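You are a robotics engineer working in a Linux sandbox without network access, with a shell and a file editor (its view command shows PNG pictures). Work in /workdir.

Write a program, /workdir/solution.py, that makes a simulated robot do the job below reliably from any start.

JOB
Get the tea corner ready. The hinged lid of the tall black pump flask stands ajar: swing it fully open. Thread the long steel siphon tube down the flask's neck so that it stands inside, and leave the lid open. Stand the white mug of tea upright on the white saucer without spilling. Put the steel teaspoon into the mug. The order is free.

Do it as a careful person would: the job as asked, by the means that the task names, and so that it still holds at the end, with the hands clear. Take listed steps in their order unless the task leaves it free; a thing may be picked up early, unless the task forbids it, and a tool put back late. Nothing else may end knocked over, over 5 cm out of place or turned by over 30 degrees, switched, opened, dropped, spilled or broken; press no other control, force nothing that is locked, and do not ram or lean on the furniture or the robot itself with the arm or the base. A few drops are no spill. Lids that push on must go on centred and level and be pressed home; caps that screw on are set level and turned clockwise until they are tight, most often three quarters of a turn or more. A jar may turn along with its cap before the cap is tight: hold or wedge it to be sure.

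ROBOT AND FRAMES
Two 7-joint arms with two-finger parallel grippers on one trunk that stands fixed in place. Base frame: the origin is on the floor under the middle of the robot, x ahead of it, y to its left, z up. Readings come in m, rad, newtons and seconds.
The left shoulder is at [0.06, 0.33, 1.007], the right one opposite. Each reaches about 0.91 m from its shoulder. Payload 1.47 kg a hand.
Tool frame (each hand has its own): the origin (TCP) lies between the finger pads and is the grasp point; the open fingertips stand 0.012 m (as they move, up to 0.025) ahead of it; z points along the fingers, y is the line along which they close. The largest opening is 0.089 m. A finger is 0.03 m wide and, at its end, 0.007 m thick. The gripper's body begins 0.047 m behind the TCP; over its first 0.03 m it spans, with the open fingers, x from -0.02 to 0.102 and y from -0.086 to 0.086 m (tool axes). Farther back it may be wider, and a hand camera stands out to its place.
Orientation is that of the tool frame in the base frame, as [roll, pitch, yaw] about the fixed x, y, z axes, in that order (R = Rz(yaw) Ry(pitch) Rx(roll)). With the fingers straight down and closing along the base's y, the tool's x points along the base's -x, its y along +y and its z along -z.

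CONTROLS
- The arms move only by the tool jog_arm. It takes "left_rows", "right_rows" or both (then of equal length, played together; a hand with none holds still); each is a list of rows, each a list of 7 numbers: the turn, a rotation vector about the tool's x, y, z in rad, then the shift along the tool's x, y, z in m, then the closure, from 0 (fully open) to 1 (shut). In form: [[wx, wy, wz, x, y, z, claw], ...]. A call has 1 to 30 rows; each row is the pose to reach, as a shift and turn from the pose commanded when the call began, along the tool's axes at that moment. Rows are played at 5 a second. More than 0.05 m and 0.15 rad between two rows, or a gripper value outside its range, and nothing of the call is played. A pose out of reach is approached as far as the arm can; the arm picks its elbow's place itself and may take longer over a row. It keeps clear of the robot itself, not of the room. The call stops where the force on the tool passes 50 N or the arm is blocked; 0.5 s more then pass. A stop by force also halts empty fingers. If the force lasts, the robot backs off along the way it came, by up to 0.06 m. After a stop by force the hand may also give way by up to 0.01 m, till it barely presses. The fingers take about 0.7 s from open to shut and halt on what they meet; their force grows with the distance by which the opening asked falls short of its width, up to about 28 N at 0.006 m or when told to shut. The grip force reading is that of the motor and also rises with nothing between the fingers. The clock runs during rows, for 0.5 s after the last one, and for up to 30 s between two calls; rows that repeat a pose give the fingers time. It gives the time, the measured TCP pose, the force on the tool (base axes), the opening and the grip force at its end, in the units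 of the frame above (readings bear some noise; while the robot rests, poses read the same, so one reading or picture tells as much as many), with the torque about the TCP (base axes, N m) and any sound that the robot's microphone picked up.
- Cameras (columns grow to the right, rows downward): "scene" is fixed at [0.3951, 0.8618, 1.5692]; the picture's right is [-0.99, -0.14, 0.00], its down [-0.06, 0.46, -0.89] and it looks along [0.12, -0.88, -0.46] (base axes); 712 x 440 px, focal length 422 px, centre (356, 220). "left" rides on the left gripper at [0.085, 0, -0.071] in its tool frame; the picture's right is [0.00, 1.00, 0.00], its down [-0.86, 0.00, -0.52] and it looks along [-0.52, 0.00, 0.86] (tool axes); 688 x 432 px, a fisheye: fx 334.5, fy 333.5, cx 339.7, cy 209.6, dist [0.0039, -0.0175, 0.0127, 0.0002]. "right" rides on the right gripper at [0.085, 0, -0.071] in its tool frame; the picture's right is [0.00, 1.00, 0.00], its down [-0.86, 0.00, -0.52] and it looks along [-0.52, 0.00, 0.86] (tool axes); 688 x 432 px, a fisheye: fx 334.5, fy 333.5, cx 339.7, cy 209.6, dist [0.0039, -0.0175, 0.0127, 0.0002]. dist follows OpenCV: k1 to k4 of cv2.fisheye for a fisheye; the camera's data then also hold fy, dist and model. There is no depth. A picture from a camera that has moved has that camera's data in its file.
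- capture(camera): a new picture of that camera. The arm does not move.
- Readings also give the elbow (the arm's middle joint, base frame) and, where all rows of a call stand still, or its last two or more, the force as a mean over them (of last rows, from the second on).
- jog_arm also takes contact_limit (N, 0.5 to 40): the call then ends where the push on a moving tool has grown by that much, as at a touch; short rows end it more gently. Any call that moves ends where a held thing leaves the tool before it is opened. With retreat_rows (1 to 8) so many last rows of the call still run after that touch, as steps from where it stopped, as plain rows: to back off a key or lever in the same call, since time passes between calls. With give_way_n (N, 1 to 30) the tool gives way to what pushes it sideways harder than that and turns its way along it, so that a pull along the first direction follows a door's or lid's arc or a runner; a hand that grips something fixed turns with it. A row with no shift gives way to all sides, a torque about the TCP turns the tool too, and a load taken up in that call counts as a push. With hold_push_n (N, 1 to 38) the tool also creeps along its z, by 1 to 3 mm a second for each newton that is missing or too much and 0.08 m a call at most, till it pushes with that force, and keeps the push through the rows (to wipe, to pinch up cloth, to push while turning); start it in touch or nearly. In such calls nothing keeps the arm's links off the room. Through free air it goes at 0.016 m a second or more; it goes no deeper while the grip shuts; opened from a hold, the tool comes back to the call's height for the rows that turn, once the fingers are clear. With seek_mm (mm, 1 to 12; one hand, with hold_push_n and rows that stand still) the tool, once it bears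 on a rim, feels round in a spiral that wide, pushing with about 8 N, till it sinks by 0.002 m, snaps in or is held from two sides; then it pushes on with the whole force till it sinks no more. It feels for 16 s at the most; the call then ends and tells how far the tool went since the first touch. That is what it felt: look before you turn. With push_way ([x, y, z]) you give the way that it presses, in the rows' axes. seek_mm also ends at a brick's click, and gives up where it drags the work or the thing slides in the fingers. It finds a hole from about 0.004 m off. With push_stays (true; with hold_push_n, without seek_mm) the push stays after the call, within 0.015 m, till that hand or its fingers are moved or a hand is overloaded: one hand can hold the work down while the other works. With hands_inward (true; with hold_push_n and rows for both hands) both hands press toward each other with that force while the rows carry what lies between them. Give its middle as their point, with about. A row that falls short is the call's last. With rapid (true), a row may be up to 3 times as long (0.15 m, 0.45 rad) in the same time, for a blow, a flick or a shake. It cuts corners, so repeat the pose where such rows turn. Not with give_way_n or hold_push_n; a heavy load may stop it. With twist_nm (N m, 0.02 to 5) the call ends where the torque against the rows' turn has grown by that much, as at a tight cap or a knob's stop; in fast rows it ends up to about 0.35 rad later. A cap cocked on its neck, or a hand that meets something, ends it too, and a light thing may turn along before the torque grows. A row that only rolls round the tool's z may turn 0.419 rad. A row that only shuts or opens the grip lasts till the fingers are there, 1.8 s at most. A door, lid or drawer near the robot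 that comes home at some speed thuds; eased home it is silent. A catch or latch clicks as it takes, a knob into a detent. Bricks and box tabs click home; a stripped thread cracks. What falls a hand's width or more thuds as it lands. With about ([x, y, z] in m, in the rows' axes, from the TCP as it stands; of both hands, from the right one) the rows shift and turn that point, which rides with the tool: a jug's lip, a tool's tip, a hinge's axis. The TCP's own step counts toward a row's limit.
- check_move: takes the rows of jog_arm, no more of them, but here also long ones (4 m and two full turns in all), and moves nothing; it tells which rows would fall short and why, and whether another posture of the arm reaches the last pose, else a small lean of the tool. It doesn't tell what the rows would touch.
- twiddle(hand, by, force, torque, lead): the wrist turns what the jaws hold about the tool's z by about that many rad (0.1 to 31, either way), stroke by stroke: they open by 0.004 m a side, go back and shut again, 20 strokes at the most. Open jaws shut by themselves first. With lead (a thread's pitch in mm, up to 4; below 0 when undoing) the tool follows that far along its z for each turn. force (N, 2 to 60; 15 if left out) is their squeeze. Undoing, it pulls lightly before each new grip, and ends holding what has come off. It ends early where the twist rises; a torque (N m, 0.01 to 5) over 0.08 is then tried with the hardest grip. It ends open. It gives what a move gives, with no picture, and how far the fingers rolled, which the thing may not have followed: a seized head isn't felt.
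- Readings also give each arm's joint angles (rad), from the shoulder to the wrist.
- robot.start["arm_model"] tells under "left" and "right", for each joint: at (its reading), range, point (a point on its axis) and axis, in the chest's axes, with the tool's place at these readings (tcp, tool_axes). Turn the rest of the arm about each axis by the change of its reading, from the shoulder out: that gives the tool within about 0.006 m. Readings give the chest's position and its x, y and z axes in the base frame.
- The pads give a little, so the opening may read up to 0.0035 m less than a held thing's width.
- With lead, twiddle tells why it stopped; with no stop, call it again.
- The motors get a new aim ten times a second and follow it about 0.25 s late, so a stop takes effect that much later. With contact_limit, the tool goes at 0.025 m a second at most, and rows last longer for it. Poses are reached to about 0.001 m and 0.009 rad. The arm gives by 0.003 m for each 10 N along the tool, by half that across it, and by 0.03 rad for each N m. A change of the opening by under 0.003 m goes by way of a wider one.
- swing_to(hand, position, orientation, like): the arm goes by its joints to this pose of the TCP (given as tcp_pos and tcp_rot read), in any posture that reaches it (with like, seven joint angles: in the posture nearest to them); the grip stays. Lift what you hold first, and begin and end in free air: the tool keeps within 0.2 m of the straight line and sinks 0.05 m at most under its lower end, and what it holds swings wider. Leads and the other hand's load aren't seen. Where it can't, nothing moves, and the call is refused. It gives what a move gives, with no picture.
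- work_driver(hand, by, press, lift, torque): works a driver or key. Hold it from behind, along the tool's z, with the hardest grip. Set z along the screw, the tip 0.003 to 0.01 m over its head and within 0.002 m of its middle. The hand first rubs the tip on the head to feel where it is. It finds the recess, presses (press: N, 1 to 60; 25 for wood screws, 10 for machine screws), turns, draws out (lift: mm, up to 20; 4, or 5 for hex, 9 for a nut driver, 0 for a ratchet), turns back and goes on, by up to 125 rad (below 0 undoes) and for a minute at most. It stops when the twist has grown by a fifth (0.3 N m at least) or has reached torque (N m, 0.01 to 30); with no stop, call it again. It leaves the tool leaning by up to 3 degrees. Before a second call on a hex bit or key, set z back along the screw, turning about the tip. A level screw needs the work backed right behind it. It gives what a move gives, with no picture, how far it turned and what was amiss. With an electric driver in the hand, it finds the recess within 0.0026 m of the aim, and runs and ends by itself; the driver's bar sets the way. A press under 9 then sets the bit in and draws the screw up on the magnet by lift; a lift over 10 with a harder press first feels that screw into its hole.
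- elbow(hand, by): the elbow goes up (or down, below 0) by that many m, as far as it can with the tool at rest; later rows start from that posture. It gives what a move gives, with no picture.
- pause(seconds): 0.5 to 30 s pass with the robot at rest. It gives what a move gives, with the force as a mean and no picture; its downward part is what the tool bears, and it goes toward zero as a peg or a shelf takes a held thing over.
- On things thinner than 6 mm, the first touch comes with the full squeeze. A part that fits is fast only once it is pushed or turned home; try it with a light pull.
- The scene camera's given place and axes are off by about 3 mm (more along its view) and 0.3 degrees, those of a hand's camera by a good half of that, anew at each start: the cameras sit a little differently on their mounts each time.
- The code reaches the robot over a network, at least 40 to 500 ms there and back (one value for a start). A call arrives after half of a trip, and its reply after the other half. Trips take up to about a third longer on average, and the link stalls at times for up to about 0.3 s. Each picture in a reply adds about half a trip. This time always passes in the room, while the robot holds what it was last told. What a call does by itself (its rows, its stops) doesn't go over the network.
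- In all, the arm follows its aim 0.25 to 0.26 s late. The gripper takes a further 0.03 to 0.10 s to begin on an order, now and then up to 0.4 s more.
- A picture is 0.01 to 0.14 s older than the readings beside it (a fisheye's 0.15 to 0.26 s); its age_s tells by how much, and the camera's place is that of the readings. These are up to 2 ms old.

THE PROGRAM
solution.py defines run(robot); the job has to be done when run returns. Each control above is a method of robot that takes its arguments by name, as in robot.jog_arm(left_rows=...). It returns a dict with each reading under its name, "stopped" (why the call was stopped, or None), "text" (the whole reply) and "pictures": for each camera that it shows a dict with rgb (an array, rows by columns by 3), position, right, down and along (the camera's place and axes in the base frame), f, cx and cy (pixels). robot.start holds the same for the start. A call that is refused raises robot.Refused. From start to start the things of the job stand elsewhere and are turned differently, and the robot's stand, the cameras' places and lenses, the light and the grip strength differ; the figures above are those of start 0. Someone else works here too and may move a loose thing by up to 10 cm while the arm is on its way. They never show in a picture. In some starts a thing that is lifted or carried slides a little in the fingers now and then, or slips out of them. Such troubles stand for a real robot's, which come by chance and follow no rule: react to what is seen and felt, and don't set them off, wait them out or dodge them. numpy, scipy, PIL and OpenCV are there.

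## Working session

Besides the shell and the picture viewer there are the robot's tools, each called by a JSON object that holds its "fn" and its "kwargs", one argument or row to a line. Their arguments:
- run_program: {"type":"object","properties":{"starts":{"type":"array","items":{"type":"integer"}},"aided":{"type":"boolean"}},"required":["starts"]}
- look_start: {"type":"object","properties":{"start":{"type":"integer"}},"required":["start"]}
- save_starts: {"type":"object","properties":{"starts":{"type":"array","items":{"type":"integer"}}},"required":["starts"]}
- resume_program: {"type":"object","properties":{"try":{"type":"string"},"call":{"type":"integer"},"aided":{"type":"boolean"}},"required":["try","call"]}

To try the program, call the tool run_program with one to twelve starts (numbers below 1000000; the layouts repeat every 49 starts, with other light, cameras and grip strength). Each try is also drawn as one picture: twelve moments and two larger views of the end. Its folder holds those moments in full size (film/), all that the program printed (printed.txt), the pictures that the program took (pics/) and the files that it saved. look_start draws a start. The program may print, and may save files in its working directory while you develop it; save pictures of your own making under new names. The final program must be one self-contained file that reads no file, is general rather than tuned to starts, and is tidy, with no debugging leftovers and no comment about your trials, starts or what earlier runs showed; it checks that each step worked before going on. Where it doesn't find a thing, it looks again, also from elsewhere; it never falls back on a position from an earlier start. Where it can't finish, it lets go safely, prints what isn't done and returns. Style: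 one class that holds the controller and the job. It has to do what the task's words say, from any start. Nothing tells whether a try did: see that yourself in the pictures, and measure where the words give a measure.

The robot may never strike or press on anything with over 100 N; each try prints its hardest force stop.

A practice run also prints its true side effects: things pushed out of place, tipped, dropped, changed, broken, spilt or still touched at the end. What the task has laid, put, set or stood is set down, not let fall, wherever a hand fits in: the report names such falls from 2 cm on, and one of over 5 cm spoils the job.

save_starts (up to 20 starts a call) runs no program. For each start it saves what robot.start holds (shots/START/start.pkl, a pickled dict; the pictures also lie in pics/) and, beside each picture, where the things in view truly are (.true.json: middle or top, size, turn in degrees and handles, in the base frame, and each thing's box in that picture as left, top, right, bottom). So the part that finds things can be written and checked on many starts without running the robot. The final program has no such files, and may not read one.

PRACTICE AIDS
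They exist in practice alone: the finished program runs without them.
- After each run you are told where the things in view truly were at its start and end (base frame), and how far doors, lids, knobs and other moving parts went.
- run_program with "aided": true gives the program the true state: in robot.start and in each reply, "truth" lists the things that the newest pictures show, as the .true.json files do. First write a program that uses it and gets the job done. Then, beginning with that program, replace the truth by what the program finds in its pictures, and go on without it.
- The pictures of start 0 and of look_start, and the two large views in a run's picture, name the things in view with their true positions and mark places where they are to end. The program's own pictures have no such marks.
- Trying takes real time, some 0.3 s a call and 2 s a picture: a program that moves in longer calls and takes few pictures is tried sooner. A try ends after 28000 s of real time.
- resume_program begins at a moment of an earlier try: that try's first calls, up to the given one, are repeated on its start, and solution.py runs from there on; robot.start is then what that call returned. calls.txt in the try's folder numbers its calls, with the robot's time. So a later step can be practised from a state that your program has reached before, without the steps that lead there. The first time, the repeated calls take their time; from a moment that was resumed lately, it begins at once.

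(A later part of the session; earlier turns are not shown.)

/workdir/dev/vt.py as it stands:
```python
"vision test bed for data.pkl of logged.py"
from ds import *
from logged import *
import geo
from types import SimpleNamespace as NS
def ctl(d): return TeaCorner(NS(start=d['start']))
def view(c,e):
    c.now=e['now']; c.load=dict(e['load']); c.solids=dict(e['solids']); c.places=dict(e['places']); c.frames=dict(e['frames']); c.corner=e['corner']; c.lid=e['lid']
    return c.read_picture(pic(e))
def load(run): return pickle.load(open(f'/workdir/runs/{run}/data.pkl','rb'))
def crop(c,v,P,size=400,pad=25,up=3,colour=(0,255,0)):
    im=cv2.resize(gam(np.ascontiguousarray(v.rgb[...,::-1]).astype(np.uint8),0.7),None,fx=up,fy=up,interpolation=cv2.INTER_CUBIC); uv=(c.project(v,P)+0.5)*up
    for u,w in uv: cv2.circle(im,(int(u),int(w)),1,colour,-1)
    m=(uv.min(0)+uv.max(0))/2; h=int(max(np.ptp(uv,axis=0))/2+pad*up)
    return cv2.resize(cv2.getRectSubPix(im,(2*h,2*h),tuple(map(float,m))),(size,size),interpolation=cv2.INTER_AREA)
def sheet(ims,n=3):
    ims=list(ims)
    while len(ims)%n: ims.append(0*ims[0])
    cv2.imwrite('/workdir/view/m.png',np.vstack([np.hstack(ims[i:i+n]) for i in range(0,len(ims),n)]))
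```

{"fn": "run_program", "kwargs": {
  "starts": [1068,1069,1070,1071,1072,1073,1074,1075,1076,1077,1078,1079]
}}

```text
start 1068: the program ran to its end; ended at 329 s after 140 calls; force stops 0; side effects: none; picture: runs/042_start1068/film.png
truly, at the start (base frame, m): far flask lid middle [0.689, -0.244, 1.243], turned to 34.3 degrees (shut 0.0, open 95.0); flask siphon middle [0.468, -0.097, 0.915], turned 148.0 degrees; mug middle [0.65, 0.209, 0.945], turned 90.0 degrees; saucer middle [0.5, 0.192, 0.911], turned -8.0 degrees; teaspoon middle [0.54, 0.07, 0.907], turned 0.0 degrees; pump flask middle [0.694, -0.223, 1.046], turned 166.0 degrees
truly, at the end (base frame, m): far flask lid middle [0.668, -0.328, 1.263], turned to 95.0 degrees (shut 0.0, open 95.0); flask siphon middle [0.693, -0.242, 1.074], turned 130.0 degrees; mug middle [0.501, 0.211, 0.952], turned 90.0 degrees; saucer middle [0.5, 0.192, 0.911], turned -8.0 degrees
truly, parts that move: far flask lid turns from 0 (shut) to 95 (open) degrees: 34.3 at the start, 34.3 to 95 on the way, 95 at the end; soap bottle flip cap turns from 0 (shut) to 160 (open) degrees: 152 at the start, 152 to 152 on the way, 152 at the end; far flask pump slides from 0 (shut) to 22 (open) mm: -0 at the start, -0 to -0 on the way, -0 at the end; tap spout turns from 0 (shut) to 115 (open) degrees: 0 at the start, 0 to 0 on the way, 0 at the end; tap lever turns from 0 (shut) to 45 (open) degrees: -0 at the start, -0 to -0 on the way, -0 at the end; far window handle turns from 0 (shut) to 90 (open) degrees: 0 at the start, 0 to 0 on the way, 0 at the end
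The tea corner is ready.

start 1069: the program ran to its end; ended at 399 s after 174 calls; force stops 0; side effects: none; picture: runs/042_start1069/film.png
truly, at the start (base frame, m): far flask lid middle [0.565, -0.134, 1.243], turned to 34.3 degrees (shut 0.0, open 95.0); flask siphon middle [0.418, -0.097, 0.915], turned 148.0 degrees; mug middle [0.591, 0.244, 0.945], turned -89.0 degrees; saucer middle [0.408, 0.189, 0.911], turned 6.0 degrees; teaspoon middle [0.564, 0.103, 0.907], turned -86.0 degrees; pump flask middle [0.57, -0.155, 1.046], turned 11.0 degrees; far flask pump middle [0.56, -0.108, 1.251], slid to -0.0 (shut 0.0, open 0.022); bottle cap middle [0.676, 0.064, 1.187], turned -140.0 degrees
truly, at the end (base frame, m): far flask lid middle [0.549, -0.049, 1.263], turned to 95.0 degrees (shut 0.0, open 95.0); flask siphon middle [0.569, -0.148, 1.074], turned -102.0 degrees; mug middle [0.407, 0.17, 0.952], turned -89.0 degrees; saucer middle [0.408, 0.189, 0.911], turned 6.0 degrees; teaspoon middle [0.41, 0.163, 0.979], turned 107.0 degrees
truly, parts that move: far flask lid turns from 0 (shut) to 95 (open) degrees: 34.3 at the start, 34.3 to 95 on the way, 95 at the end; far flask pump slides from 0 (shut) to 22 (open) mm: -0 at the start, -0 to -0 on the way, -0 at the end; soap bottle flip cap turns from 0 (shut) to 160 (open) degrees: 152 at the start, 152 to 152 on the way, 152 at the end; tap spout turns from 0 (shut) to 115 (open) degrees: 0 at the start, 0 to 0 on the way, 0 at the end; far window handle turns from 0 (shut) to 90 (open) degrees: 0 at the start, 0 to 0 on the way, 0 at the end; tap lever turns from 0 (shut) to 45 (open) degrees: -0 at the start, -0 to -0 on the way, -0 at the end
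Trouble: the spoon has been moved.
Trouble: the spoon slipped out of the fingers.
The tea corner is ready.

start 1070: the program ran to its end; ended at 260 s after 131 calls; force stops 0; side effects: none; picture: runs/042_start1070/film.png
truly, at the start (base frame, m): far flask lid middle [0.682, -0.183, 1.243], turned to 34.3 degrees (shut 0.0, open 95.0); flask siphon middle [0.468, -0.097, 0.915], turned 148.0 degrees; mug middle [0.664, 0.255, 0.945], turned -10.0 degrees; saucer middle [0.466, 0.234, 0.911], turned 82.0 degrees; teaspoon middle [0.567, 0.035, 0.907], turned 42.0 degrees; pump flask middle [0.672, -0.202, 1.046], turned -29.0 degrees; far flask pump middle [0.695, -0.159, 1.251], slid to -0.0 (shut 0.0, open 0.022)
truly, at the end (base frame, m): far flask lid middle [0.724, -0.107, 1.263], turned to 95.0 degrees (shut 0.0, open 95.0); flask siphon middle [0.678, -0.191, 1.074], turned -122.0 degrees; mug middle [0.486, 0.233, 0.952], turned -10.0 degrees; saucer middle [0.466, 0.234, 0.911], turned 82.0 degrees; teaspoon middle [0.466, 0.209, 0.979], turned 87.0 degrees
truly, parts that move: far flask lid turns from 0 (shut) to 95 (open) degrees: 34.3 at the start, 34.3 to 95 on the way, 95 at the end; far flask pump slides from 0 (shut) to 22 (open) mm: -0 at the start, -0 to -0 on the way, -0 at the end; soap bottle flip cap turns from 0 (shut) to 160 (open) degrees: 152 at the start, 152 to 152 on the way, 152 at the end; far window handle turns from 0 (shut) to 90 (open) degrees: 0 at the start, 0 to 0 on the way, 0 at the end; tap spout turns from 0 (shut) to 115 (open) degrees: 0 at the start, 0 to 0 on the way, 0 at the end; tap lever turns from 0 (shut) to 45 (open) degrees: -0 at the start, -0 to -0 on the way, -0 at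 the end
The tea corner is ready.

start 1071: the program ran to its end; ended at 315 s after 133 calls; force stops 0; side effects: none; picture: runs/042_start1071/film.png
truly, at the start (base frame, m): far flask lid middle [0.615, -0.221, 1.243], turned to 34.3 degrees (shut 0.0, open 95.0); flask siphon middle [0.418, -0.147, 0.915], turned 148.0 degrees; mug middle [0.6, 0.159, 0.945], turned 90.0 degrees; saucer middle [0.445, 0.176, 0.911], turned 171.0 degrees; teaspoon middle [0.462, 0.022, 0.907], turned -179.0 degrees; pump flask middle [0.614, -0.2, 1.046], turned -177.0 degrees
truly, at the end (base frame, m): far flask lid middle [0.619, -0.308, 1.263], turned to 95.0 degrees (shut 0.0, open 95.0); flask siphon middle [0.61, -0.217, 1.074], turned 129.0 degrees; flask top [0.615, -0.213, 0.949], turned -177.0 degrees; mug middle [0.448, 0.188, 0.952], turned 90.0 degrees; saucer middle [0.445, 0.176, 0.911], turned 171.0 degrees; teaspoon middle [0.471, 0.16, 0.978], turned 157.0 degrees
truly, parts that move: far flask lid turns from 0 (shut) to 95 (open) degrees: 34.3 at the start, 34.3 to 95 on the way, 95 at the end; soap bottle flip cap turns from 0 (shut) to 160 (open) degrees: 152 at the start, 152 to 152 on the way, 152 at the end; tap spout turns from 0 (shut) to 115 (open) degrees: 0 at the start, 0 to 0 on the way, 0 at the end; far flask pump slides from 0 (shut) to 22 (open) mm: -0 at the start, -0 to -0 on the way, -0 at the end; far window handle turns from 0 (shut) to 90 (open) degrees: 0 at the start, 0 to 0 on the way, 0 at the end; tap lever turns from 0 (shut) to 45 (open) degrees: -0 at the start, -0 to -0 on the way, -0 at the end
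The tea corner is ready.

start 1072: the program ran to its end; ended at 316 s after 140 calls; force stops 0; side effects: none; picture: runs/042_start1072/film.png
truly, at the start (base frame, m): far flask lid middle [0.65, -0.192, 1.243], turned to 34.3 degrees (shut 0.0, open 95.0); flask siphon middle [0.418, -0.097, 0.915], turned 148.0 degrees; mug middle [0.599, 0.204, 0.945], turned -93.0 degrees; saucer middle [0.382, 0.162, 0.911], turned 10.0 degrees; teaspoon middle [0.343, -0.064, 0.907], turned 66.0 degrees; pump flask middle [0.634, -0.178, 1.046], turned -133.0 degrees; bottle cap middle [0.676, 0.064, 1.187], turned -140.0 degrees
truly, at the end (base frame, m): far flask lid middle [0.714, -0.252, 1.263], turned to 95.0 degrees (shut 0.0, open 95.0); flask siphon middle [0.64, -0.191, 1.074], turned 166.0 degrees; mug middle [0.383, 0.145, 0.952], turned -90.0 degrees; saucer middle [0.382, 0.162, 0.911], turned 10.0 degrees; teaspoon middle [0.391, 0.139, 0.978], turned 107.0 degrees
truly, parts that move: far flask lid turns from 0 (shut) to 95 (open) degrees: 34.3 at the start, 34.3 to 95 on the way, 95 at the end; soap bottle flip cap turns from 0 (shut) to 160 (open) degrees: 152 at the start, 152 to 152 on the way, 152 at the end; tap spout turns from 0 (shut) to 115 (open) degrees: 0 at the start, 0 to 0 on the way, 0 at the end; far window handle turns from 0 (shut) to 90 (open) degrees: 0 at the start, 0 to 0 on the way, 0 at the end; tap lever turns from 0 (shut) to 45 (open) degrees: -0 at the start, -0 to -0 on the way, -0 at the end
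The tea corner is ready.

start 1073: the program ran to its end; ended at 397 s after 189 calls; force stops 0; side effects: none; picture: runs/042_start1073/film.png
truly, at the start (base frame, m): far flask lid middle [0.62, -0.253, 1.243], turned to 34.3 degrees (shut 0.0, open 95.0); flask siphon middle [0.468, -0.097, 0.915], turned 148.0 degrees; mug middle [0.646, 0.234, 0.945], turned -91.0 degrees; saucer middle [0.441, 0.206, 0.911], turned -124.0 degrees; teaspoon middle [0.375, 0.007, 0.907], turned 81.0 degrees; far flask pump middle [0.594, -0.248, 1.251], slid to -0.0 (shut 0.0, open 0.022); pump flask middle [0.641, -0.258, 1.046], turned 78.0 degrees
truly, at the end (base frame, m): far flask lid middle [0.533, -0.232, 1.263], turned to 95.0 degrees (shut 0.0, open 95.0); flask siphon middle [0.629, -0.259, 1.074], turned -76.0 degrees; mug middle [0.445, 0.187, 0.952], turned -92.0 degrees; saucer middle [0.441, 0.206, 0.911], turned -124.0 degrees; teaspoon middle [0.446, 0.189, 0.975], turned 111.0 degrees; far flask pump middle [0.514, -0.227, 1.243], slid to -0.0 (shut 0.0, open 0.022)
truly, parts that move: far flask lid turns from 0 (shut) to 95 (open) degrees: 34.3 at the start, 32.1 to 95 on the way, 95 at the end; far flask pump slides from 0 (shut) to 22 (open) mm: -0 at the start, -0 to -0 on the way, -0 at the end; soap bottle flip cap turns from 0 (shut) to 160 (open) degrees: 152 at the start, 152 to 152 on the way, 152 at the end; tap spout turns from 0 (shut) to 115 (open) degrees: 0 at the start, 0 to 0 on the way, 0 at the end; tap lever turns from 0 (shut) to 45 (open) degrees: -0 at the start, -0 to -0 on the way, -0 at the end; far window handle turns from 0 (shut) to 90 (open) degrees: 0 at the start, 0 to 0 on the way,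 0 at the end
Trouble: the spoon slipped out of the fingers.
The tea corner is ready.

start 1074: the program ran to its end; ended at 325 s after 135 calls; force stops 0; side effects: none; picture: runs/042_start1074/film.png
truly, at the start (base frame, m): far flask lid middle [0.665, -0.171, 1.243], turned to 34.3 degrees (shut 0.0, open 95.0); flask siphon middle [0.368, -0.097, 0.915], turned 148.0 degrees; mug middle [0.565, 0.218, 0.945], turned 87.0 degrees; saucer middle [0.373, 0.229, 0.911], turned 94.0 degrees; teaspoon middle [0.455, 0.058, 0.907], turned -4.0 degrees; pump flask middle [0.668, -0.192, 1.046], turned 9.0 degrees; bottle cap middle [0.626, 0.064, 1.187], turned -140.0 degrees; far flask pump middle [0.661, -0.144, 1.251], slid to -0.0 (shut 0.0, open 0.022); soap bottle flip cap middle [0.705, 0.204, 1.106], turned to 152.0 degrees (shut 0.0, open 160.0); bottle cap middle [0.703, 0.138, 1.187], turned -132.0 degrees; tap spout middle [0.701, 0.546, 1.162], turned to 0.0 degrees (shut 0.0, open 115.0); water bottle middle [0.626, 0.064, 1.045], turned -140.0 degrees
truly, at the end (base frame, m): far flask lid middle [0.651, -0.085, 1.263], turned to 95.0 degrees (shut 0.0, open 95.0); flask siphon middle [0.667, -0.185, 1.074], turned -101.0 degrees; mug middle [0.375, 0.248, 0.952], turned 87.0 degrees; saucer middle [0.373, 0.229, 0.911], turned 94.0 degrees; teaspoon middle [0.391, 0.243, 0.976], turned -134.0 degrees
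truly, parts that move: far flask lid turns from 0 (shut) to 95 (open) degrees: 34.3 at the start, 34.3 to 95 on the way, 95 at the end; far flask pump slides from 0 (shut) to 22 (open) mm: -0 at the start, -0 to -0 on the way, -0 at the end; soap bottle flip cap turns from 0 (shut) to 160 (open) degrees: 152 at the start, 152 to 152 on the way, 152 at the end; tap spout turns from 0 (shut) to 115 (open) degrees: 0 at the start, 0 to 0 on the way, 0 at the end; tap lever turns from 0 (shut) to 45 (open) degrees: -0 at the start, -0 to -0 on the way, -0 at the end; far window handle turns from 0 (shut) to 90 (open) degrees: 0 at the start, 0 to 0 on the way, 0 at the end
The tea corner is ready.

start 1075: the program ran to its end; ended at 336 s after 153 calls; force stops 0; side effects: none; picture: runs/042_start1075/film.png
truly, at the start (base frame, m): far flask lid middle [0.663, -0.274, 1.243], turned to 34.3 degrees (shut 0.0, open 95.0); flask siphon middle [0.418, -0.097, 0.915], turned 148.0 degrees; mug middle [0.616, 0.226, 0.945], turned -71.0 degrees; saucer middle [0.449, 0.197, 0.911], turned -14.0 degrees; teaspoon middle [0.53, 0.023, 0.907], turned -153.0 degrees; pump flask middle [0.653, -0.255, 1.046], turned -151.0 degrees; bottle cap middle [0.676, 0.064, 1.187], turned -140.0 degrees
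truly, at the end (base frame, m): far flask lid middle [0.704, -0.35, 1.263], turned to 95.0 degrees (shut 0.0, open 95.0); flask siphon middle [0.658, -0.267, 1.074], turned 136.0 degrees; mug middle [0.454, 0.18, 0.952], turned -72.0 degrees; saucer middle [0.449, 0.197, 0.911], turned -14.0 degrees; teaspoon middle [0.47, 0.205, 0.977], turned -167.0 degrees
truly, parts that move: far flask lid turns from 0 (shut) to 95 (open) degrees: 34.3 at the start, 34.3 to 95 on the way, 95 at the end; soap bottle flip cap turns from 0 (shut) to 160 (open) degrees: 152 at the start, 152 to 152 on the way, 152 at the end; tap spout turns from 0 (shut) to 115 (open) degrees: 0 at the start, 0 to 0 on the way, 0 at the end; tap lever turns from 0 (shut) to 45 (open) degrees: -0 at the start, -0 to -0 on the way, -0 at the end; far window handle turns from 0 (shut) to 90 (open) degrees: 0 at the start, 0 to 0 on the way, 0 at the end; far flask pump slides from 0 (shut) to 22 (open) mm: -0 at the start, -0 to -0 on the way, -0 at the end
Trouble: the mug slid down onto the counter.
The tea corner is ready.

start 1076: the program ran to its end; ended at 683 s after 304 calls; force stops 0; side effects: none; picture: runs/042_start1076/film.png
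truly, at the start (base frame, m): far flask lid middle [0.639, -0.229, 1.243], turned to 34.3 degrees (shut 0.0, open 95.0); flask siphon middle [0.418, -0.147, 0.915], turned 148.0 degrees; mug middle [0.567, 0.186, 0.945], turned -175.0 degrees; saucer middle [0.402, 0.149, 0.911], turned -97.0 degrees; teaspoon middle [0.49, 0.02, 0.907], turned 0.0 degrees; pump flask middle [0.618, -0.224, 1.046], turned -103.0 degrees
truly, at the end (base frame, m): far flask lid middle [0.723, -0.248, 1.263], turned to 95.0 degrees (shut 0.0, open 95.0); flask siphon middle [0.634, -0.232, 1.074], turned 179.0 degrees; flask top [0.631, -0.227, 0.949], turned -103.0 degrees; mug middle [0.383, 0.148, 0.952], turned -175.0 degrees; saucer middle [0.402, 0.149, 0.911], turned -97.0 degrees; teaspoon middle [0.292, -0.001, 0.896], turned 24.0 degrees
truly, parts that move: far flask lid turns from 0 (shut) to 95 (open) degrees: 34.3 at the start, 34.3 to 95 on the way, 95 at the end; soap bottle flip cap turns from 0 (shut) to 160 (open) degrees: 152 at the start, 152 to 152 on the way, 152 at the end; tap spout turns from 0 (shut) to 115 (open) degrees: 0 at the start, 0 to 0 on the way, 0 at the end; tap lever turns from 0 (shut) to 45 (open) degrees: -0 at the start, -0 to -0 on the way, -0 at the end; far window handle turns from 0 (shut) to 90 (open) degrees: 0 at the start, 0 to 0 on the way, 0 at the end; far flask pump slides from 0 (shut) to 22 (open) mm: -0 at the start, -0 to -0 on the way, -0 at the end
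Trouble: the siphon slipped out of the fingers.
Trouble: the spoon is no longer where it was.
Trouble: the spoon slipped out of the fingers.
Trouble: the fingers missed the spoon.
Trouble: the spoon is nowhere to be seen.
Trouble: the spoon is nowhere to be seen.
Trouble: the spoon is nowhere to be seen.
Trouble: the spoon is nowhere to be seen.
Not done: the spoon is not seen in the mug.

start 1077: the program ran to its end; ended at 355 s after 176 calls; force stops 0; side effects: none; picture: runs/042_start1077/film.png
truly, at the start (base frame, m): far flask lid middle [0.71, -0.267, 1.243], turned to 34.3 degrees (shut 0.0, open 95.0); flask siphon middle [0.418, -0.147, 0.915], turned 148.0 degrees; mug middle [0.6, 0.159, 0.945], turned 90.0 degrees; saucer middle [0.456, 0.183, 0.911], turned 178.0 degrees; teaspoon middle [0.506, -0.086, 0.907], turned -86.0 degrees; far flask pump middle [0.684, -0.272, 1.251], slid to -0.0 (shut 0.0, open 0.022); pump flask middle [0.731, -0.263, 1.046], turned 101.0 degrees
truly, at the end (base frame, m): far flask lid middle [0.625, -0.281, 1.263], turned to 95.0 degrees (shut 0.0, open 95.0); flask siphon middle [0.722, -0.264, 1.074], turned -74.0 degrees; flask top [0.717, -0.263, 0.949], turned 102.0 degrees; mug middle [0.455, 0.199, 0.952], turned 89.0 degrees; saucer middle [0.456, 0.183, 0.911], turned 178.0 degrees; teaspoon middle [0.476, 0.195, 0.978], turned -145.0 degrees
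truly, parts that move: far flask lid turns from 0 (shut) to 95 (open) degrees: 34.3 at the start, 34.2 to 95 on the way, 95 at the end; far flask pump slides from 0 (shut) to 22 (open) mm: -0 at the start, -0 to -0 on the way, -0 at the end; soap bottle flip cap turns from 0 (shut) to 160 (open) degrees: 152 at the start, 152 to 152 on the way, 152 at the end; tap spout turns from 0 (shut) to 115 (open) degrees: 0 at the start, 0 to 0 on the way, 0 at the end; tap lever turns from 0 (shut) to 45 (open) degrees: -0 at the start, -0 to -0 on the way, -0 at the end; far window handle turns from 0 (shut) to 90 (open) degrees: 0 at the start, 0 to 0 on the way, 0 at the end
Trouble: the siphon slipped out of the fingers.
The tea corner is ready.

start 1078: the program ran to its end; ended at 354 s after 171 calls; force stops 0; side effects: none; picture: runs/042_start1078/film.png
truly, at the start (base frame, m): far flask lid middle [0.651, -0.247, 1.243], turned to 34.3 degrees (shut 0.0, open 95.0); flask siphon middle [0.518, -0.097, 0.915], turned 148.0 degrees; mug middle [0.716, 0.236, 0.945], turned 72.0 degrees; saucer middle [0.512, 0.213, 0.911], turned -72.0 degrees; teaspoon middle [0.59, 0.07, 0.907], turned 0.0 degrees; pump flask middle [0.654, -0.226, 1.046], turned 171.0 degrees
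truly, at the end (base frame, m): far flask lid middle [0.638, -0.333, 1.263], turned to 95.0 degrees (shut 0.0, open 95.0); flask siphon middle [0.649, -0.235, 1.074], turned 116.0 degrees; mug middle [0.518, 0.229, 0.952], turned 74.0 degrees; saucer middle [0.512, 0.213, 0.911], turned -72.0 degrees; teaspoon middle [0.519, 0.197, 0.973], turned 133.0 degrees; pump flask middle [0.654, -0.226, 1.046], turned 171.0 degrees
truly, parts that move: far flask lid turns from 0 (shut) to 95 (open) degrees: 34.3 at the start, 34.3 to 95 on the way, 95 at the end; soap bottle flip cap turns from 0 (shut) to 160 (open) degrees: 152 at the start, 152 to 152 on the way, 152 at the end; far flask pump slides from 0 (shut) to 22 (open) mm: -0 at the start, -0 to -0 on the way, -0 at the end; tap lever turns from 0 (shut) to 45 (open) degrees: -0 at the start, -0 to -0 on the way, -0 at the end; tap spout turns from 0 (shut) to 115 (open) degrees: 0 at the start, 0 to 0 on the way, 0 at the end
Trouble: the spoon slipped out of the fingers.
The tea corner is ready.

start 1079: the program ran to its end; ended at 357 s after 149 calls; force stops 0; side effects: none; picture: runs/042_start1079/film.png
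truly, at the start (base frame, m): far flask lid middle [0.765, -0.24, 1.243], turned to 34.3 degrees (shut 0.0, open 95.0); flask siphon middle [0.468, -0.097, 0.915], turned 148.0 degrees; mug middle [0.643, 0.201, 0.945], turned 29.0 degrees; saucer middle [0.411, 0.233, 0.911], turned -85.0 degrees; teaspoon middle [0.54, 0.07, 0.907], turned 0.0 degrees
truly, at the end (base frame, m): far flask lid middle [0.767, -0.153, 1.263], turned to 95.0 degrees (shut 0.0, open 95.0); flask siphon middle [0.768, -0.251, 1.074], turned -103.0 degrees; flask top [0.765, -0.248, 0.949], turned -1.0 degrees; mug middle [0.43, 0.244, 0.952], turned 29.0 degrees; saucer middle [0.411, 0.233, 0.911], turned -85.0 degrees; teaspoon middle [0.415, 0.21, 0.978], turned 99.0 degrees
truly, parts that move: far flask lid turns from 0 (shut) to 95 (open) degrees: 34.3 at the start, 34.3 to 95 on the way, 95 at the end; soap bottle flip cap turns from 0 (shut) to 160 (open) degrees: 152 at the start, 152 to 152 on the way, 152 at the end; far flask pump slides from 0 (shut) to 22 (open) mm: -0 at the start, -0 to -0 on the way, -0 at the end; tap spout turns from 0 (shut) to 115 (open) degrees: 0 at the start, 0 to 0 on the way, 0 at the end; tap lever turns from 0 (shut) to 45 (open) degrees: -0 at the start, -0 to -0 on the way, -0 at the end; far window handle turns from 0 (shut) to 90 (open) degrees: 0 at the start, 0 to 0 on the way, 0 at the end
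Trouble: the spoon slipped out of the fingers.
The tea corner is ready.
```

```bash
cd /workdir && cat dev/endpics.py && dev/py dev/endpics.py 5,4,3,2 start1068 && ls runs/042_start1076 runs/042_start1076/pics | head -150 && cat dev/slips.py | head -40
```

```text
"contact sheet of the last hand-camera pictures of unaided tries: dev/py dev/endpics.py k run..."
import sys,glob,cv2,numpy as np
k=[int(x) for x in sys.argv[1].split(',')]; rows=[]
for run in sys.argv[2:]:
    d=glob.glob('/workdir/runs/*'+run)[-1]
    ps=sorted(p for p in glob.glob(d+'/pics/*.png') if 'scene' not in p)
    ims=[cv2.putText(cv2.imread(ps[-i])[20:300,190:500].copy(),run+' '+ps[-i].split('/')[-1],(3,14),0,0.45,(0,255,255),1) for i in k]
    rows.append(np.hstack(ims))
cv2.imwrite('/workdir/view/m.png',np.vstack(rows))
runs/042_start1076:
calls.txt
film
film.png
pics
printed.txt
solution.py

runs/042_start1076/pics:
000_left.json
000_left.png
000_right.json
000_right.png
000_scene.json
000_scene.png
004_left.json
004_left.png
008_left.json
008_left.png
009_scene.json
009_scene.png
011_left.json
011_left.png
019_scene.json
019_scene.png
026_scene.json
026_scene.png
030_right.json
030_right.png
031_scene.json
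031_scene.png
033_right.json
033_right.png
034_scene.json
034_scene.png
038_right.json
038_right.png
039_scene.json
039_scene.png
041_right.json
041_right.png
047_right.json
047_right.png
049_right.json
049_right.png
054_scene.json
054_scene.png
058_scene.json
058_scene.png
061_right.json
061_right.png
063_scene.json
063_scene.png
067_right.json
067_right.png
068_scene.json
068_scene.png
070_right.json
070_right.png
073_right.json
073_right.png
077_right.json
077_right.png
079_right.json
079_right.png
084_scene.json
084_scene.png
088_scene.json
088_scene.png
094_scene.json
094_scene.png
097_right.json
097_right.png
098_scene.json
098_scene.png
100_right.json
100_right.png
105_left.json
105_left.png
106_scene.json
106_scene.png
108_left.json
108_left.png
109_scene.json
109_scene.png
111_left.json
111_left.png
113_left.json
113_left.png
115_left.json
115_left.png
118_left.json
118_left.png
130_left.json
130_left.png
134_scene.json
134_scene.png
136_left.json
136_left.png
137_scene.json
137_scene.png
139_left.json
139_left.png
141_left.json
141_left.png
142_scene.json
142_scene.png
144_left.json
144_left.png
145_scene.json
145_scene.png
147_left.json
147_left.png
150_left.json
150_left.png
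152_left.json
152_left.png
154_scene.json
154_scene.png
157_left.json
157_left.png
158_scene.json
158_scene.png
160_left.json
160_left.png
162_left.json
162_left.png
166_left.json
166_left.png
168_left.json
168_left.png
176_scene.json
176_scene.png
179_left.json
179_left.png
182_left.json
182_left.png
184_left.json
184_left.png
189_scene.json
189_scene.png
192_scene.json
192_scene.png
195_left.json
195_left.png
196_scene.json
196_scene.png
198_left.json
198_left.png
200_left.json
"lists all slip-outs: where from, where to (room corner frame)"
from vt import *
import glob
np.set_printoptions(precision=3,suppress=True,linewidth=200)
for f in sorted(glob.glob('/workdir/runs/0*/data.pkl')):
    run=f.split('/')[-2]
    if run<(sys.argv[1] if len(sys.argv)>1 else '013'): continue
    d=pickle.load(open(f,'rb')); L=d['log']; co=corner_of(d['n']); co=np.r_[co[:2],0]
    for k,(n,kw,r) in enumerate(L):
        h='left' if 'left_rows' in kw else 'right'
        if k and kw[h+'_rows'][-1][6]==1 and r[h+'_opening']<0.001 and L[k-1][2][h+'_opening']>0.003 and L[k-1][1].get(h+'_rows',[[0]*7])[-1][6]==1:
            w=L[k-1][2][h+'_opening']; name='flask siphon' if w>0.03 else 'teaspoon'
            ts=[t for _,_,q in L[k+1:k+4] for t in q.get('truth') or [] if t['name']==name]
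            print(run,name[-6:],np.array(r[h+'_tcp_pos'])-co,'->',(np.array(ts[-1]['centre'])-co,ts[-1]['tilt']) if ts else '?')
```

View /workdir/runs/042_start1076/film.png

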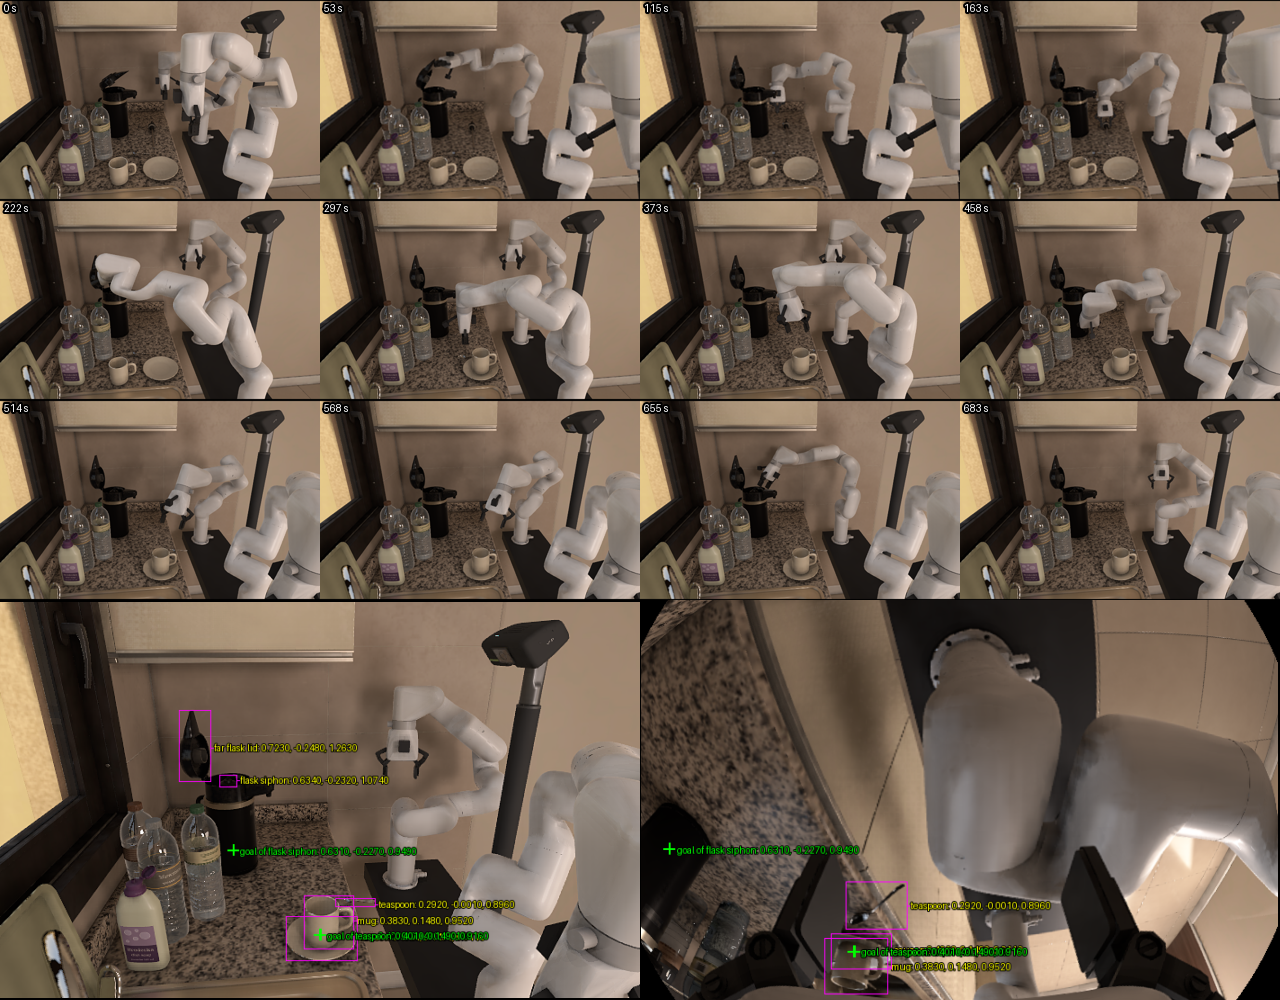

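```bash
cd /workdir && sed -n 140,176p runs/042_start1076/calls.txt | cut -c1-220; cp view/m.png view/m1068.png; cat > /tmp/mm.py <<'E'
import sys,cv2,numpy as np
d=sys.argv[1]; ims=[cv2.putText(cv2.resize(cv2.imread(f'{d}/pics/{n}.png'),(620,390)),n,(5,18),0,0.6,(0,255,255),2) for n in sys.argv[2:]]
while len(ims)%3: ims.append(ims[0]*0)
cv2.imwrite('/workdir/view/m.png',np.vstack([np.hstack(ims[i:i+3]) for i in range(0,len(ims),3)]))
E
dev/py /tmp/mm.py runs/042_start1076 147_left 152_left 154_scene 157_left 160_left 162_left 166_left 168_left 179_left
```

```text
140 316.9 s jog_arm
141 320.0 s jog_arm
142 320.2 s capture
143 324.1 s jog_arm
144 324.4 s capture
145 327.3 s jog_arm
146 328.7 s jog_arm
147 330.8 s jog_arm
148 333.0 s jog_arm
149 334.4 s jog_arm
150 337.9 s jog_arm
151 338.2 s capture
152 340.1 s jog_arm
153 341.7 s jog_arm
154 342.0 s capture
155 345.7 s jog_arm
156 347.0 s jog_arm
157 347.3 s capture
158 351.4 s jog_arm
159 351.6 s capture
160 354.5 s jog_arm
161 356.1 s jog_arm
162 357.2 s jog_arm
163 357.5 s capture
164 364.5 s jog_arm
165 365.9 s jog_arm
166 366.1 s capture
167 369.8 s jog_arm
168 371.6 s jog_arm
169 371.9 s capture
170 372.8 s capture
171 374.8 s jog_arm
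172 375.1 s capture
173 380.1 s jog_arm
174 380.4 s capture
175 385.6 s jog_arm
176 385.8 s capture
```

View /workdir/view/m.png

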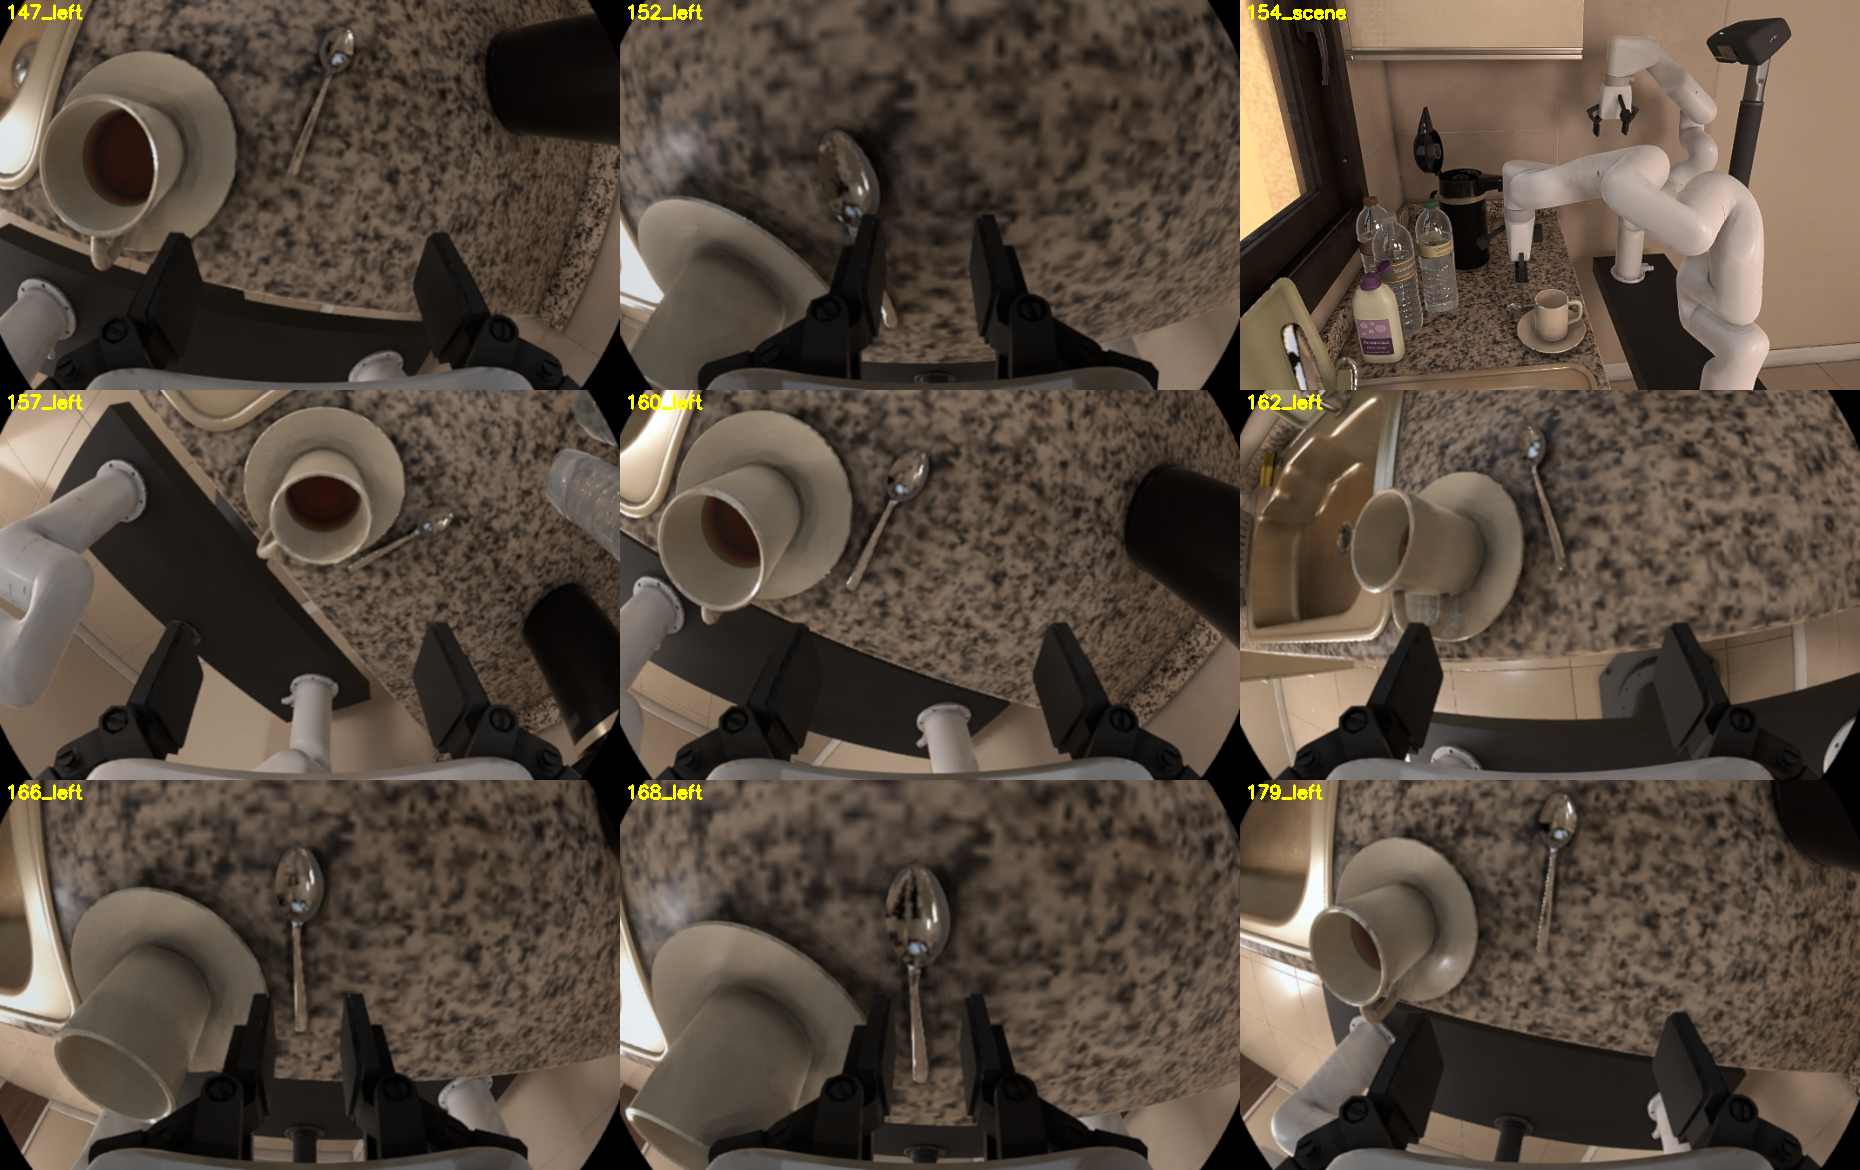

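View /workdir/view/m1068.png

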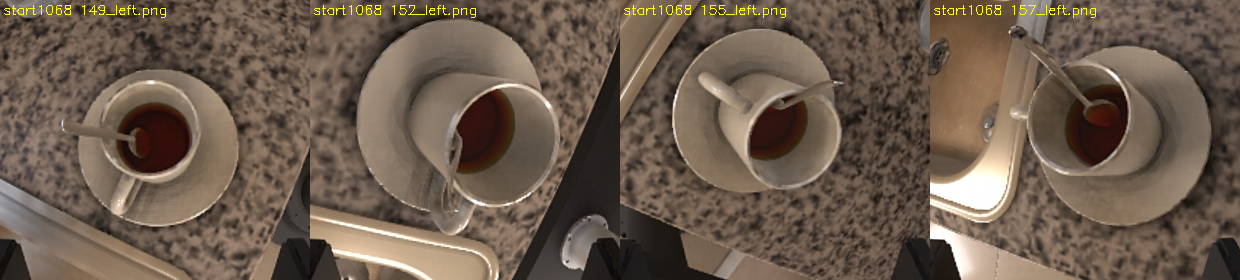

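```bash
cd /workdir && dev/py /tmp/mm.py runs/042_start1076 176_scene 182_left 184_left 189_scene 192_scene 195_left 198_left 200_left; ls runs/042_start1076/pics | grep png | sed -n 75,140p | tr '\n' ' '; for n in 166 168 182 184; do cat runs/042_start1076/pics/${n}_left.json | tr -d ' \n' | cut -c1-330; echo; done; cat dev/stub.py; cat dev/logged.py
```

```text
209_left.png 211_left.png 213_left.png 215_left.png 218_left.png 222_right.png 226_right.png 228_right.png 233_scene.png 236_right.png 237_scene.png 240_right.png 242_right.png 244_right.png 246_right.png 249_right.png 251_right.png 253_right.png 254_scene.png 256_right.png 258_right.png 259_scene.png 261_right.png 262_scene.png 264_right.png 266_right.png 268_right.png 270_right.png 272_right.png 275_right.png 277_right.png 278_scene.png 281_right.png 283_right.png 284_scene.png 286_right.png 287_scene.png 289_right.png 291_right.png 293_right.png 295_right.png 297_right.png 299_right.png 300_scene.png 303_right.png 305_right.png 306_scene.png 308_right.png 309_scene.png 311_right.png 313_right.png 315_right.png 318_right.png 320_right.png 323_right.png 324_scene.png 327_right.png 328_scene.png 330_right.png 332_right.png 333_scene.png 335_right.png {"position":[0.5327,0.0541,1.0784],"right":[0.0904,-0.9959,-0.0002],"down":[-0.8538,-0.0776,0.5148],"along":[-0.5127,-0.0464,-0.8573],"f":334.5,"cx":339.7,"cy":209.6,"fy":333.5,"dist":[0.0039,-0.0175,0.0127,0.0002],"model":"fisheye","age_s":0.184}

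{"position":[0.5343,0.0541,1.0291],"right":[0.0905,-0.9959,-0.0006],"down":[-0.8537,-0.0779,0.5149],"along":[-0.5129,-0.0461,-0.8573],"f":334.5,"cx":339.7,"cy":209.6,"fy":333.5,"dist":[0.0039,-0.0175,0.0127,0.0002],"model":"fisheye","age_s":0.178}

{"position":[0.5094,0.0215,1.0718],"right":[0.055,-0.9985,0.0017],"down":[-0.8534,-0.0461,0.5192],"along":[-0.5183,-0.03,-0.8547],"f":334.5,"cx":339.7,"cy":209.6,"fy":333.5,"dist":[0.0039,-0.0175,0.0127,0.0002],"model":"fisheye","age_s":0.192}

{"position":[0.5089,0.0199,1.0166],"right":[0.0545,-0.9985,0.0016],"down":[-0.8534,-0.0458,0.5192],"along":[-0.5184,-0.0297,-0.8547],"f":334.5,"cx":339.7,"cy":209.6,"fy":333.5,"dist":[0.0039,-0.0175,0.0127,0.0002],"model":"fisheye","age_s":0.203}

import sys
sys.path.insert(0, "/workdir/dev")
from logged import run
"the real program with a log (log.txt) and tagged pictures (data.pkl); the truth, if given, is only logged"
from aid import *
import traceback,inspect,builtins
def chain(k=2): return '<'.join([f.function for f in inspect.stack(0)[k:] if f.filename.endswith('sol.py')][:3])
class Logged(TeaCorner):
    def setup(s): s.th={}; s.data=[]; s.f=open('log.txt','w'); s.merge(s.robot.start.get('truth')); s.t0=time.process_time()
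    def say(s,*a): print('%5.0f'%s.now['time_s'],s.robot.n,*a,file=s.f,flush=True)
    def merge(s,ts):
        s.th=dict(s.th)
        for t in ts or []: s.th[t['name']]=t
    def capture(s,cam):
        r=s.robot.capture(camera=cam); s.merge(r.get('truth')); p=dict(r['pictures'][cam]); v=s.read_picture(p)
        p['png']=cv2.imencode('.png',p.pop('rgb'))[1]
        s.data.append(dict(tag=chain(),cam=cam,pic=p,th=s.th,seen=[t['name'] for t in r.get('truth') or []],now={k:v for k,v in s.now.items() if k not in('pictures','text','truth')},load=dict(s.load),
            solids=dict(s.solids),places=dict(s.places),frames=dict(s.frames),corner=s.corner,lid=s.lid,lifted=set(s.lifted),nscenes=len(s.scenes)))
        return v
    def err(s,name,row):
        if NAME[name] not in s.th: return np.round(row,3)
        e=row-true_row(name,s.th); return '[%.1f %.1f %.0f]'%(1000*e[0],1000*e[1],np.degrees(wrap(e[2])))
    def climb(s,*a,**k):
        s.rivals=TeaCorner.climb(s,*a,**k); return s.rivals
    def search(s,name,plans,known=None):
        row,like=TeaCorner.search(s,name,plans,known); rows,v=s.rivals; far=np.linalg.norm(rows[:,:2]-row[:2],axis=1)>0.03
        s.say(' #%d'%(len(s.data)-1),chain(),name,len(plans),s.err(name,row),'like %.2f'%like,'gap %.2f'%(v[0]-v[far].max(initial=-9)),'' if known is None else 'vis %.2f'%s.in_sight(name,plans[0]))
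        return row,like
    def search_flask(s,views,finest):
        row,sc=TeaCorner.search_flask(s,views,finest); e=row
        if 'far flask lid' in s.th: e=row-np.r_[lidframe(s.th),np.radians(s.th['far flask lid']['now'])]
        s.say(' #%d'%(len(s.data)-1),chain(),'flask',len(finest),'[%.1f %.1f %.0f %.0f]'%(1000*e[0],1000*e[1],np.degrees(wrap(e[2])),np.degrees(e[3])),'lid %.0f score %.2f'%(np.degrees(row[3]),sc)); return row,sc
    def ease(s,hand,poses,limit,step=0.005):
        r=TeaCorner.ease(s,hand,poses,limit,step)
        if s.now['stopped'] or r>0.003: s.say('  ease',chain(),hand,'short %.3f'%r,s.now[hand+'_ft_force'])
        return r
    def hold(s,hand,name,frame): s.say("  hold",chain(),hand,name,s.opening(hand),np.round(s.aim[hand][:3,3]-s.corner,2)); TeaCorner.hold(s,hand,name,frame)
    def reach_neck(s,hand):
        w=TeaCorner.reach_neck(s,hand); s.say('  rise',list(RISES)[10-len(w)],'grip',np.round(s.grip[[2,0],[2,3]],3)); return w
    def siphon_has_slid(s,hand):
        r=TeaCorner.siphon_has_slid(s,hand); s.say(' #%d'%(len(s.data)-1),'slid',r); return r
    def reach_lid(s):
        r=TeaCorner.reach_lid(s); s.say('  lid',r[0],r[2],'%.0f'%np.degrees(r[3])); return r
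    def neck_is_covered(s):
        r=TeaCorner.neck_is_covered(s); s.say(' #%d'%(len(s.data)-1),'covered',r); return r
    def tea_hidden(s,*a):
        r=TeaCorner.tea_hidden(s,*a); s.say(' #%d'%(len(s.data)-1),'tea %.3f'%r); return r
    def attempt(s,is_done,act):
        r=TeaCorner.attempt(s,is_done,act); s.say('==',act.__name__,r); return r
def run(robot):
    import sol
    n=which(robot); r=Spy(robot,False); r.pics=type('N',(),{'append':lambda s,x:0})(); c=Logged(r); c.setup(); t0=time.time()
    sol.print=lambda *a: (c.say('!!',*a),builtins.print(*a))
    try: c.work()
    except Exception as e: c.say(traceback.format_exc()); print(traceback.format_exc()[-600:])
    c.say('real %.0fs cpu %.0fs'%(time.time()-t0,time.process_time()-c.t0))
    pickle.dump(dict(n=n,data=c.data,log=r.log,start={k:v for k,v in robot.start.items() if k!='pictures'}),open('data.pkl','wb'))
```

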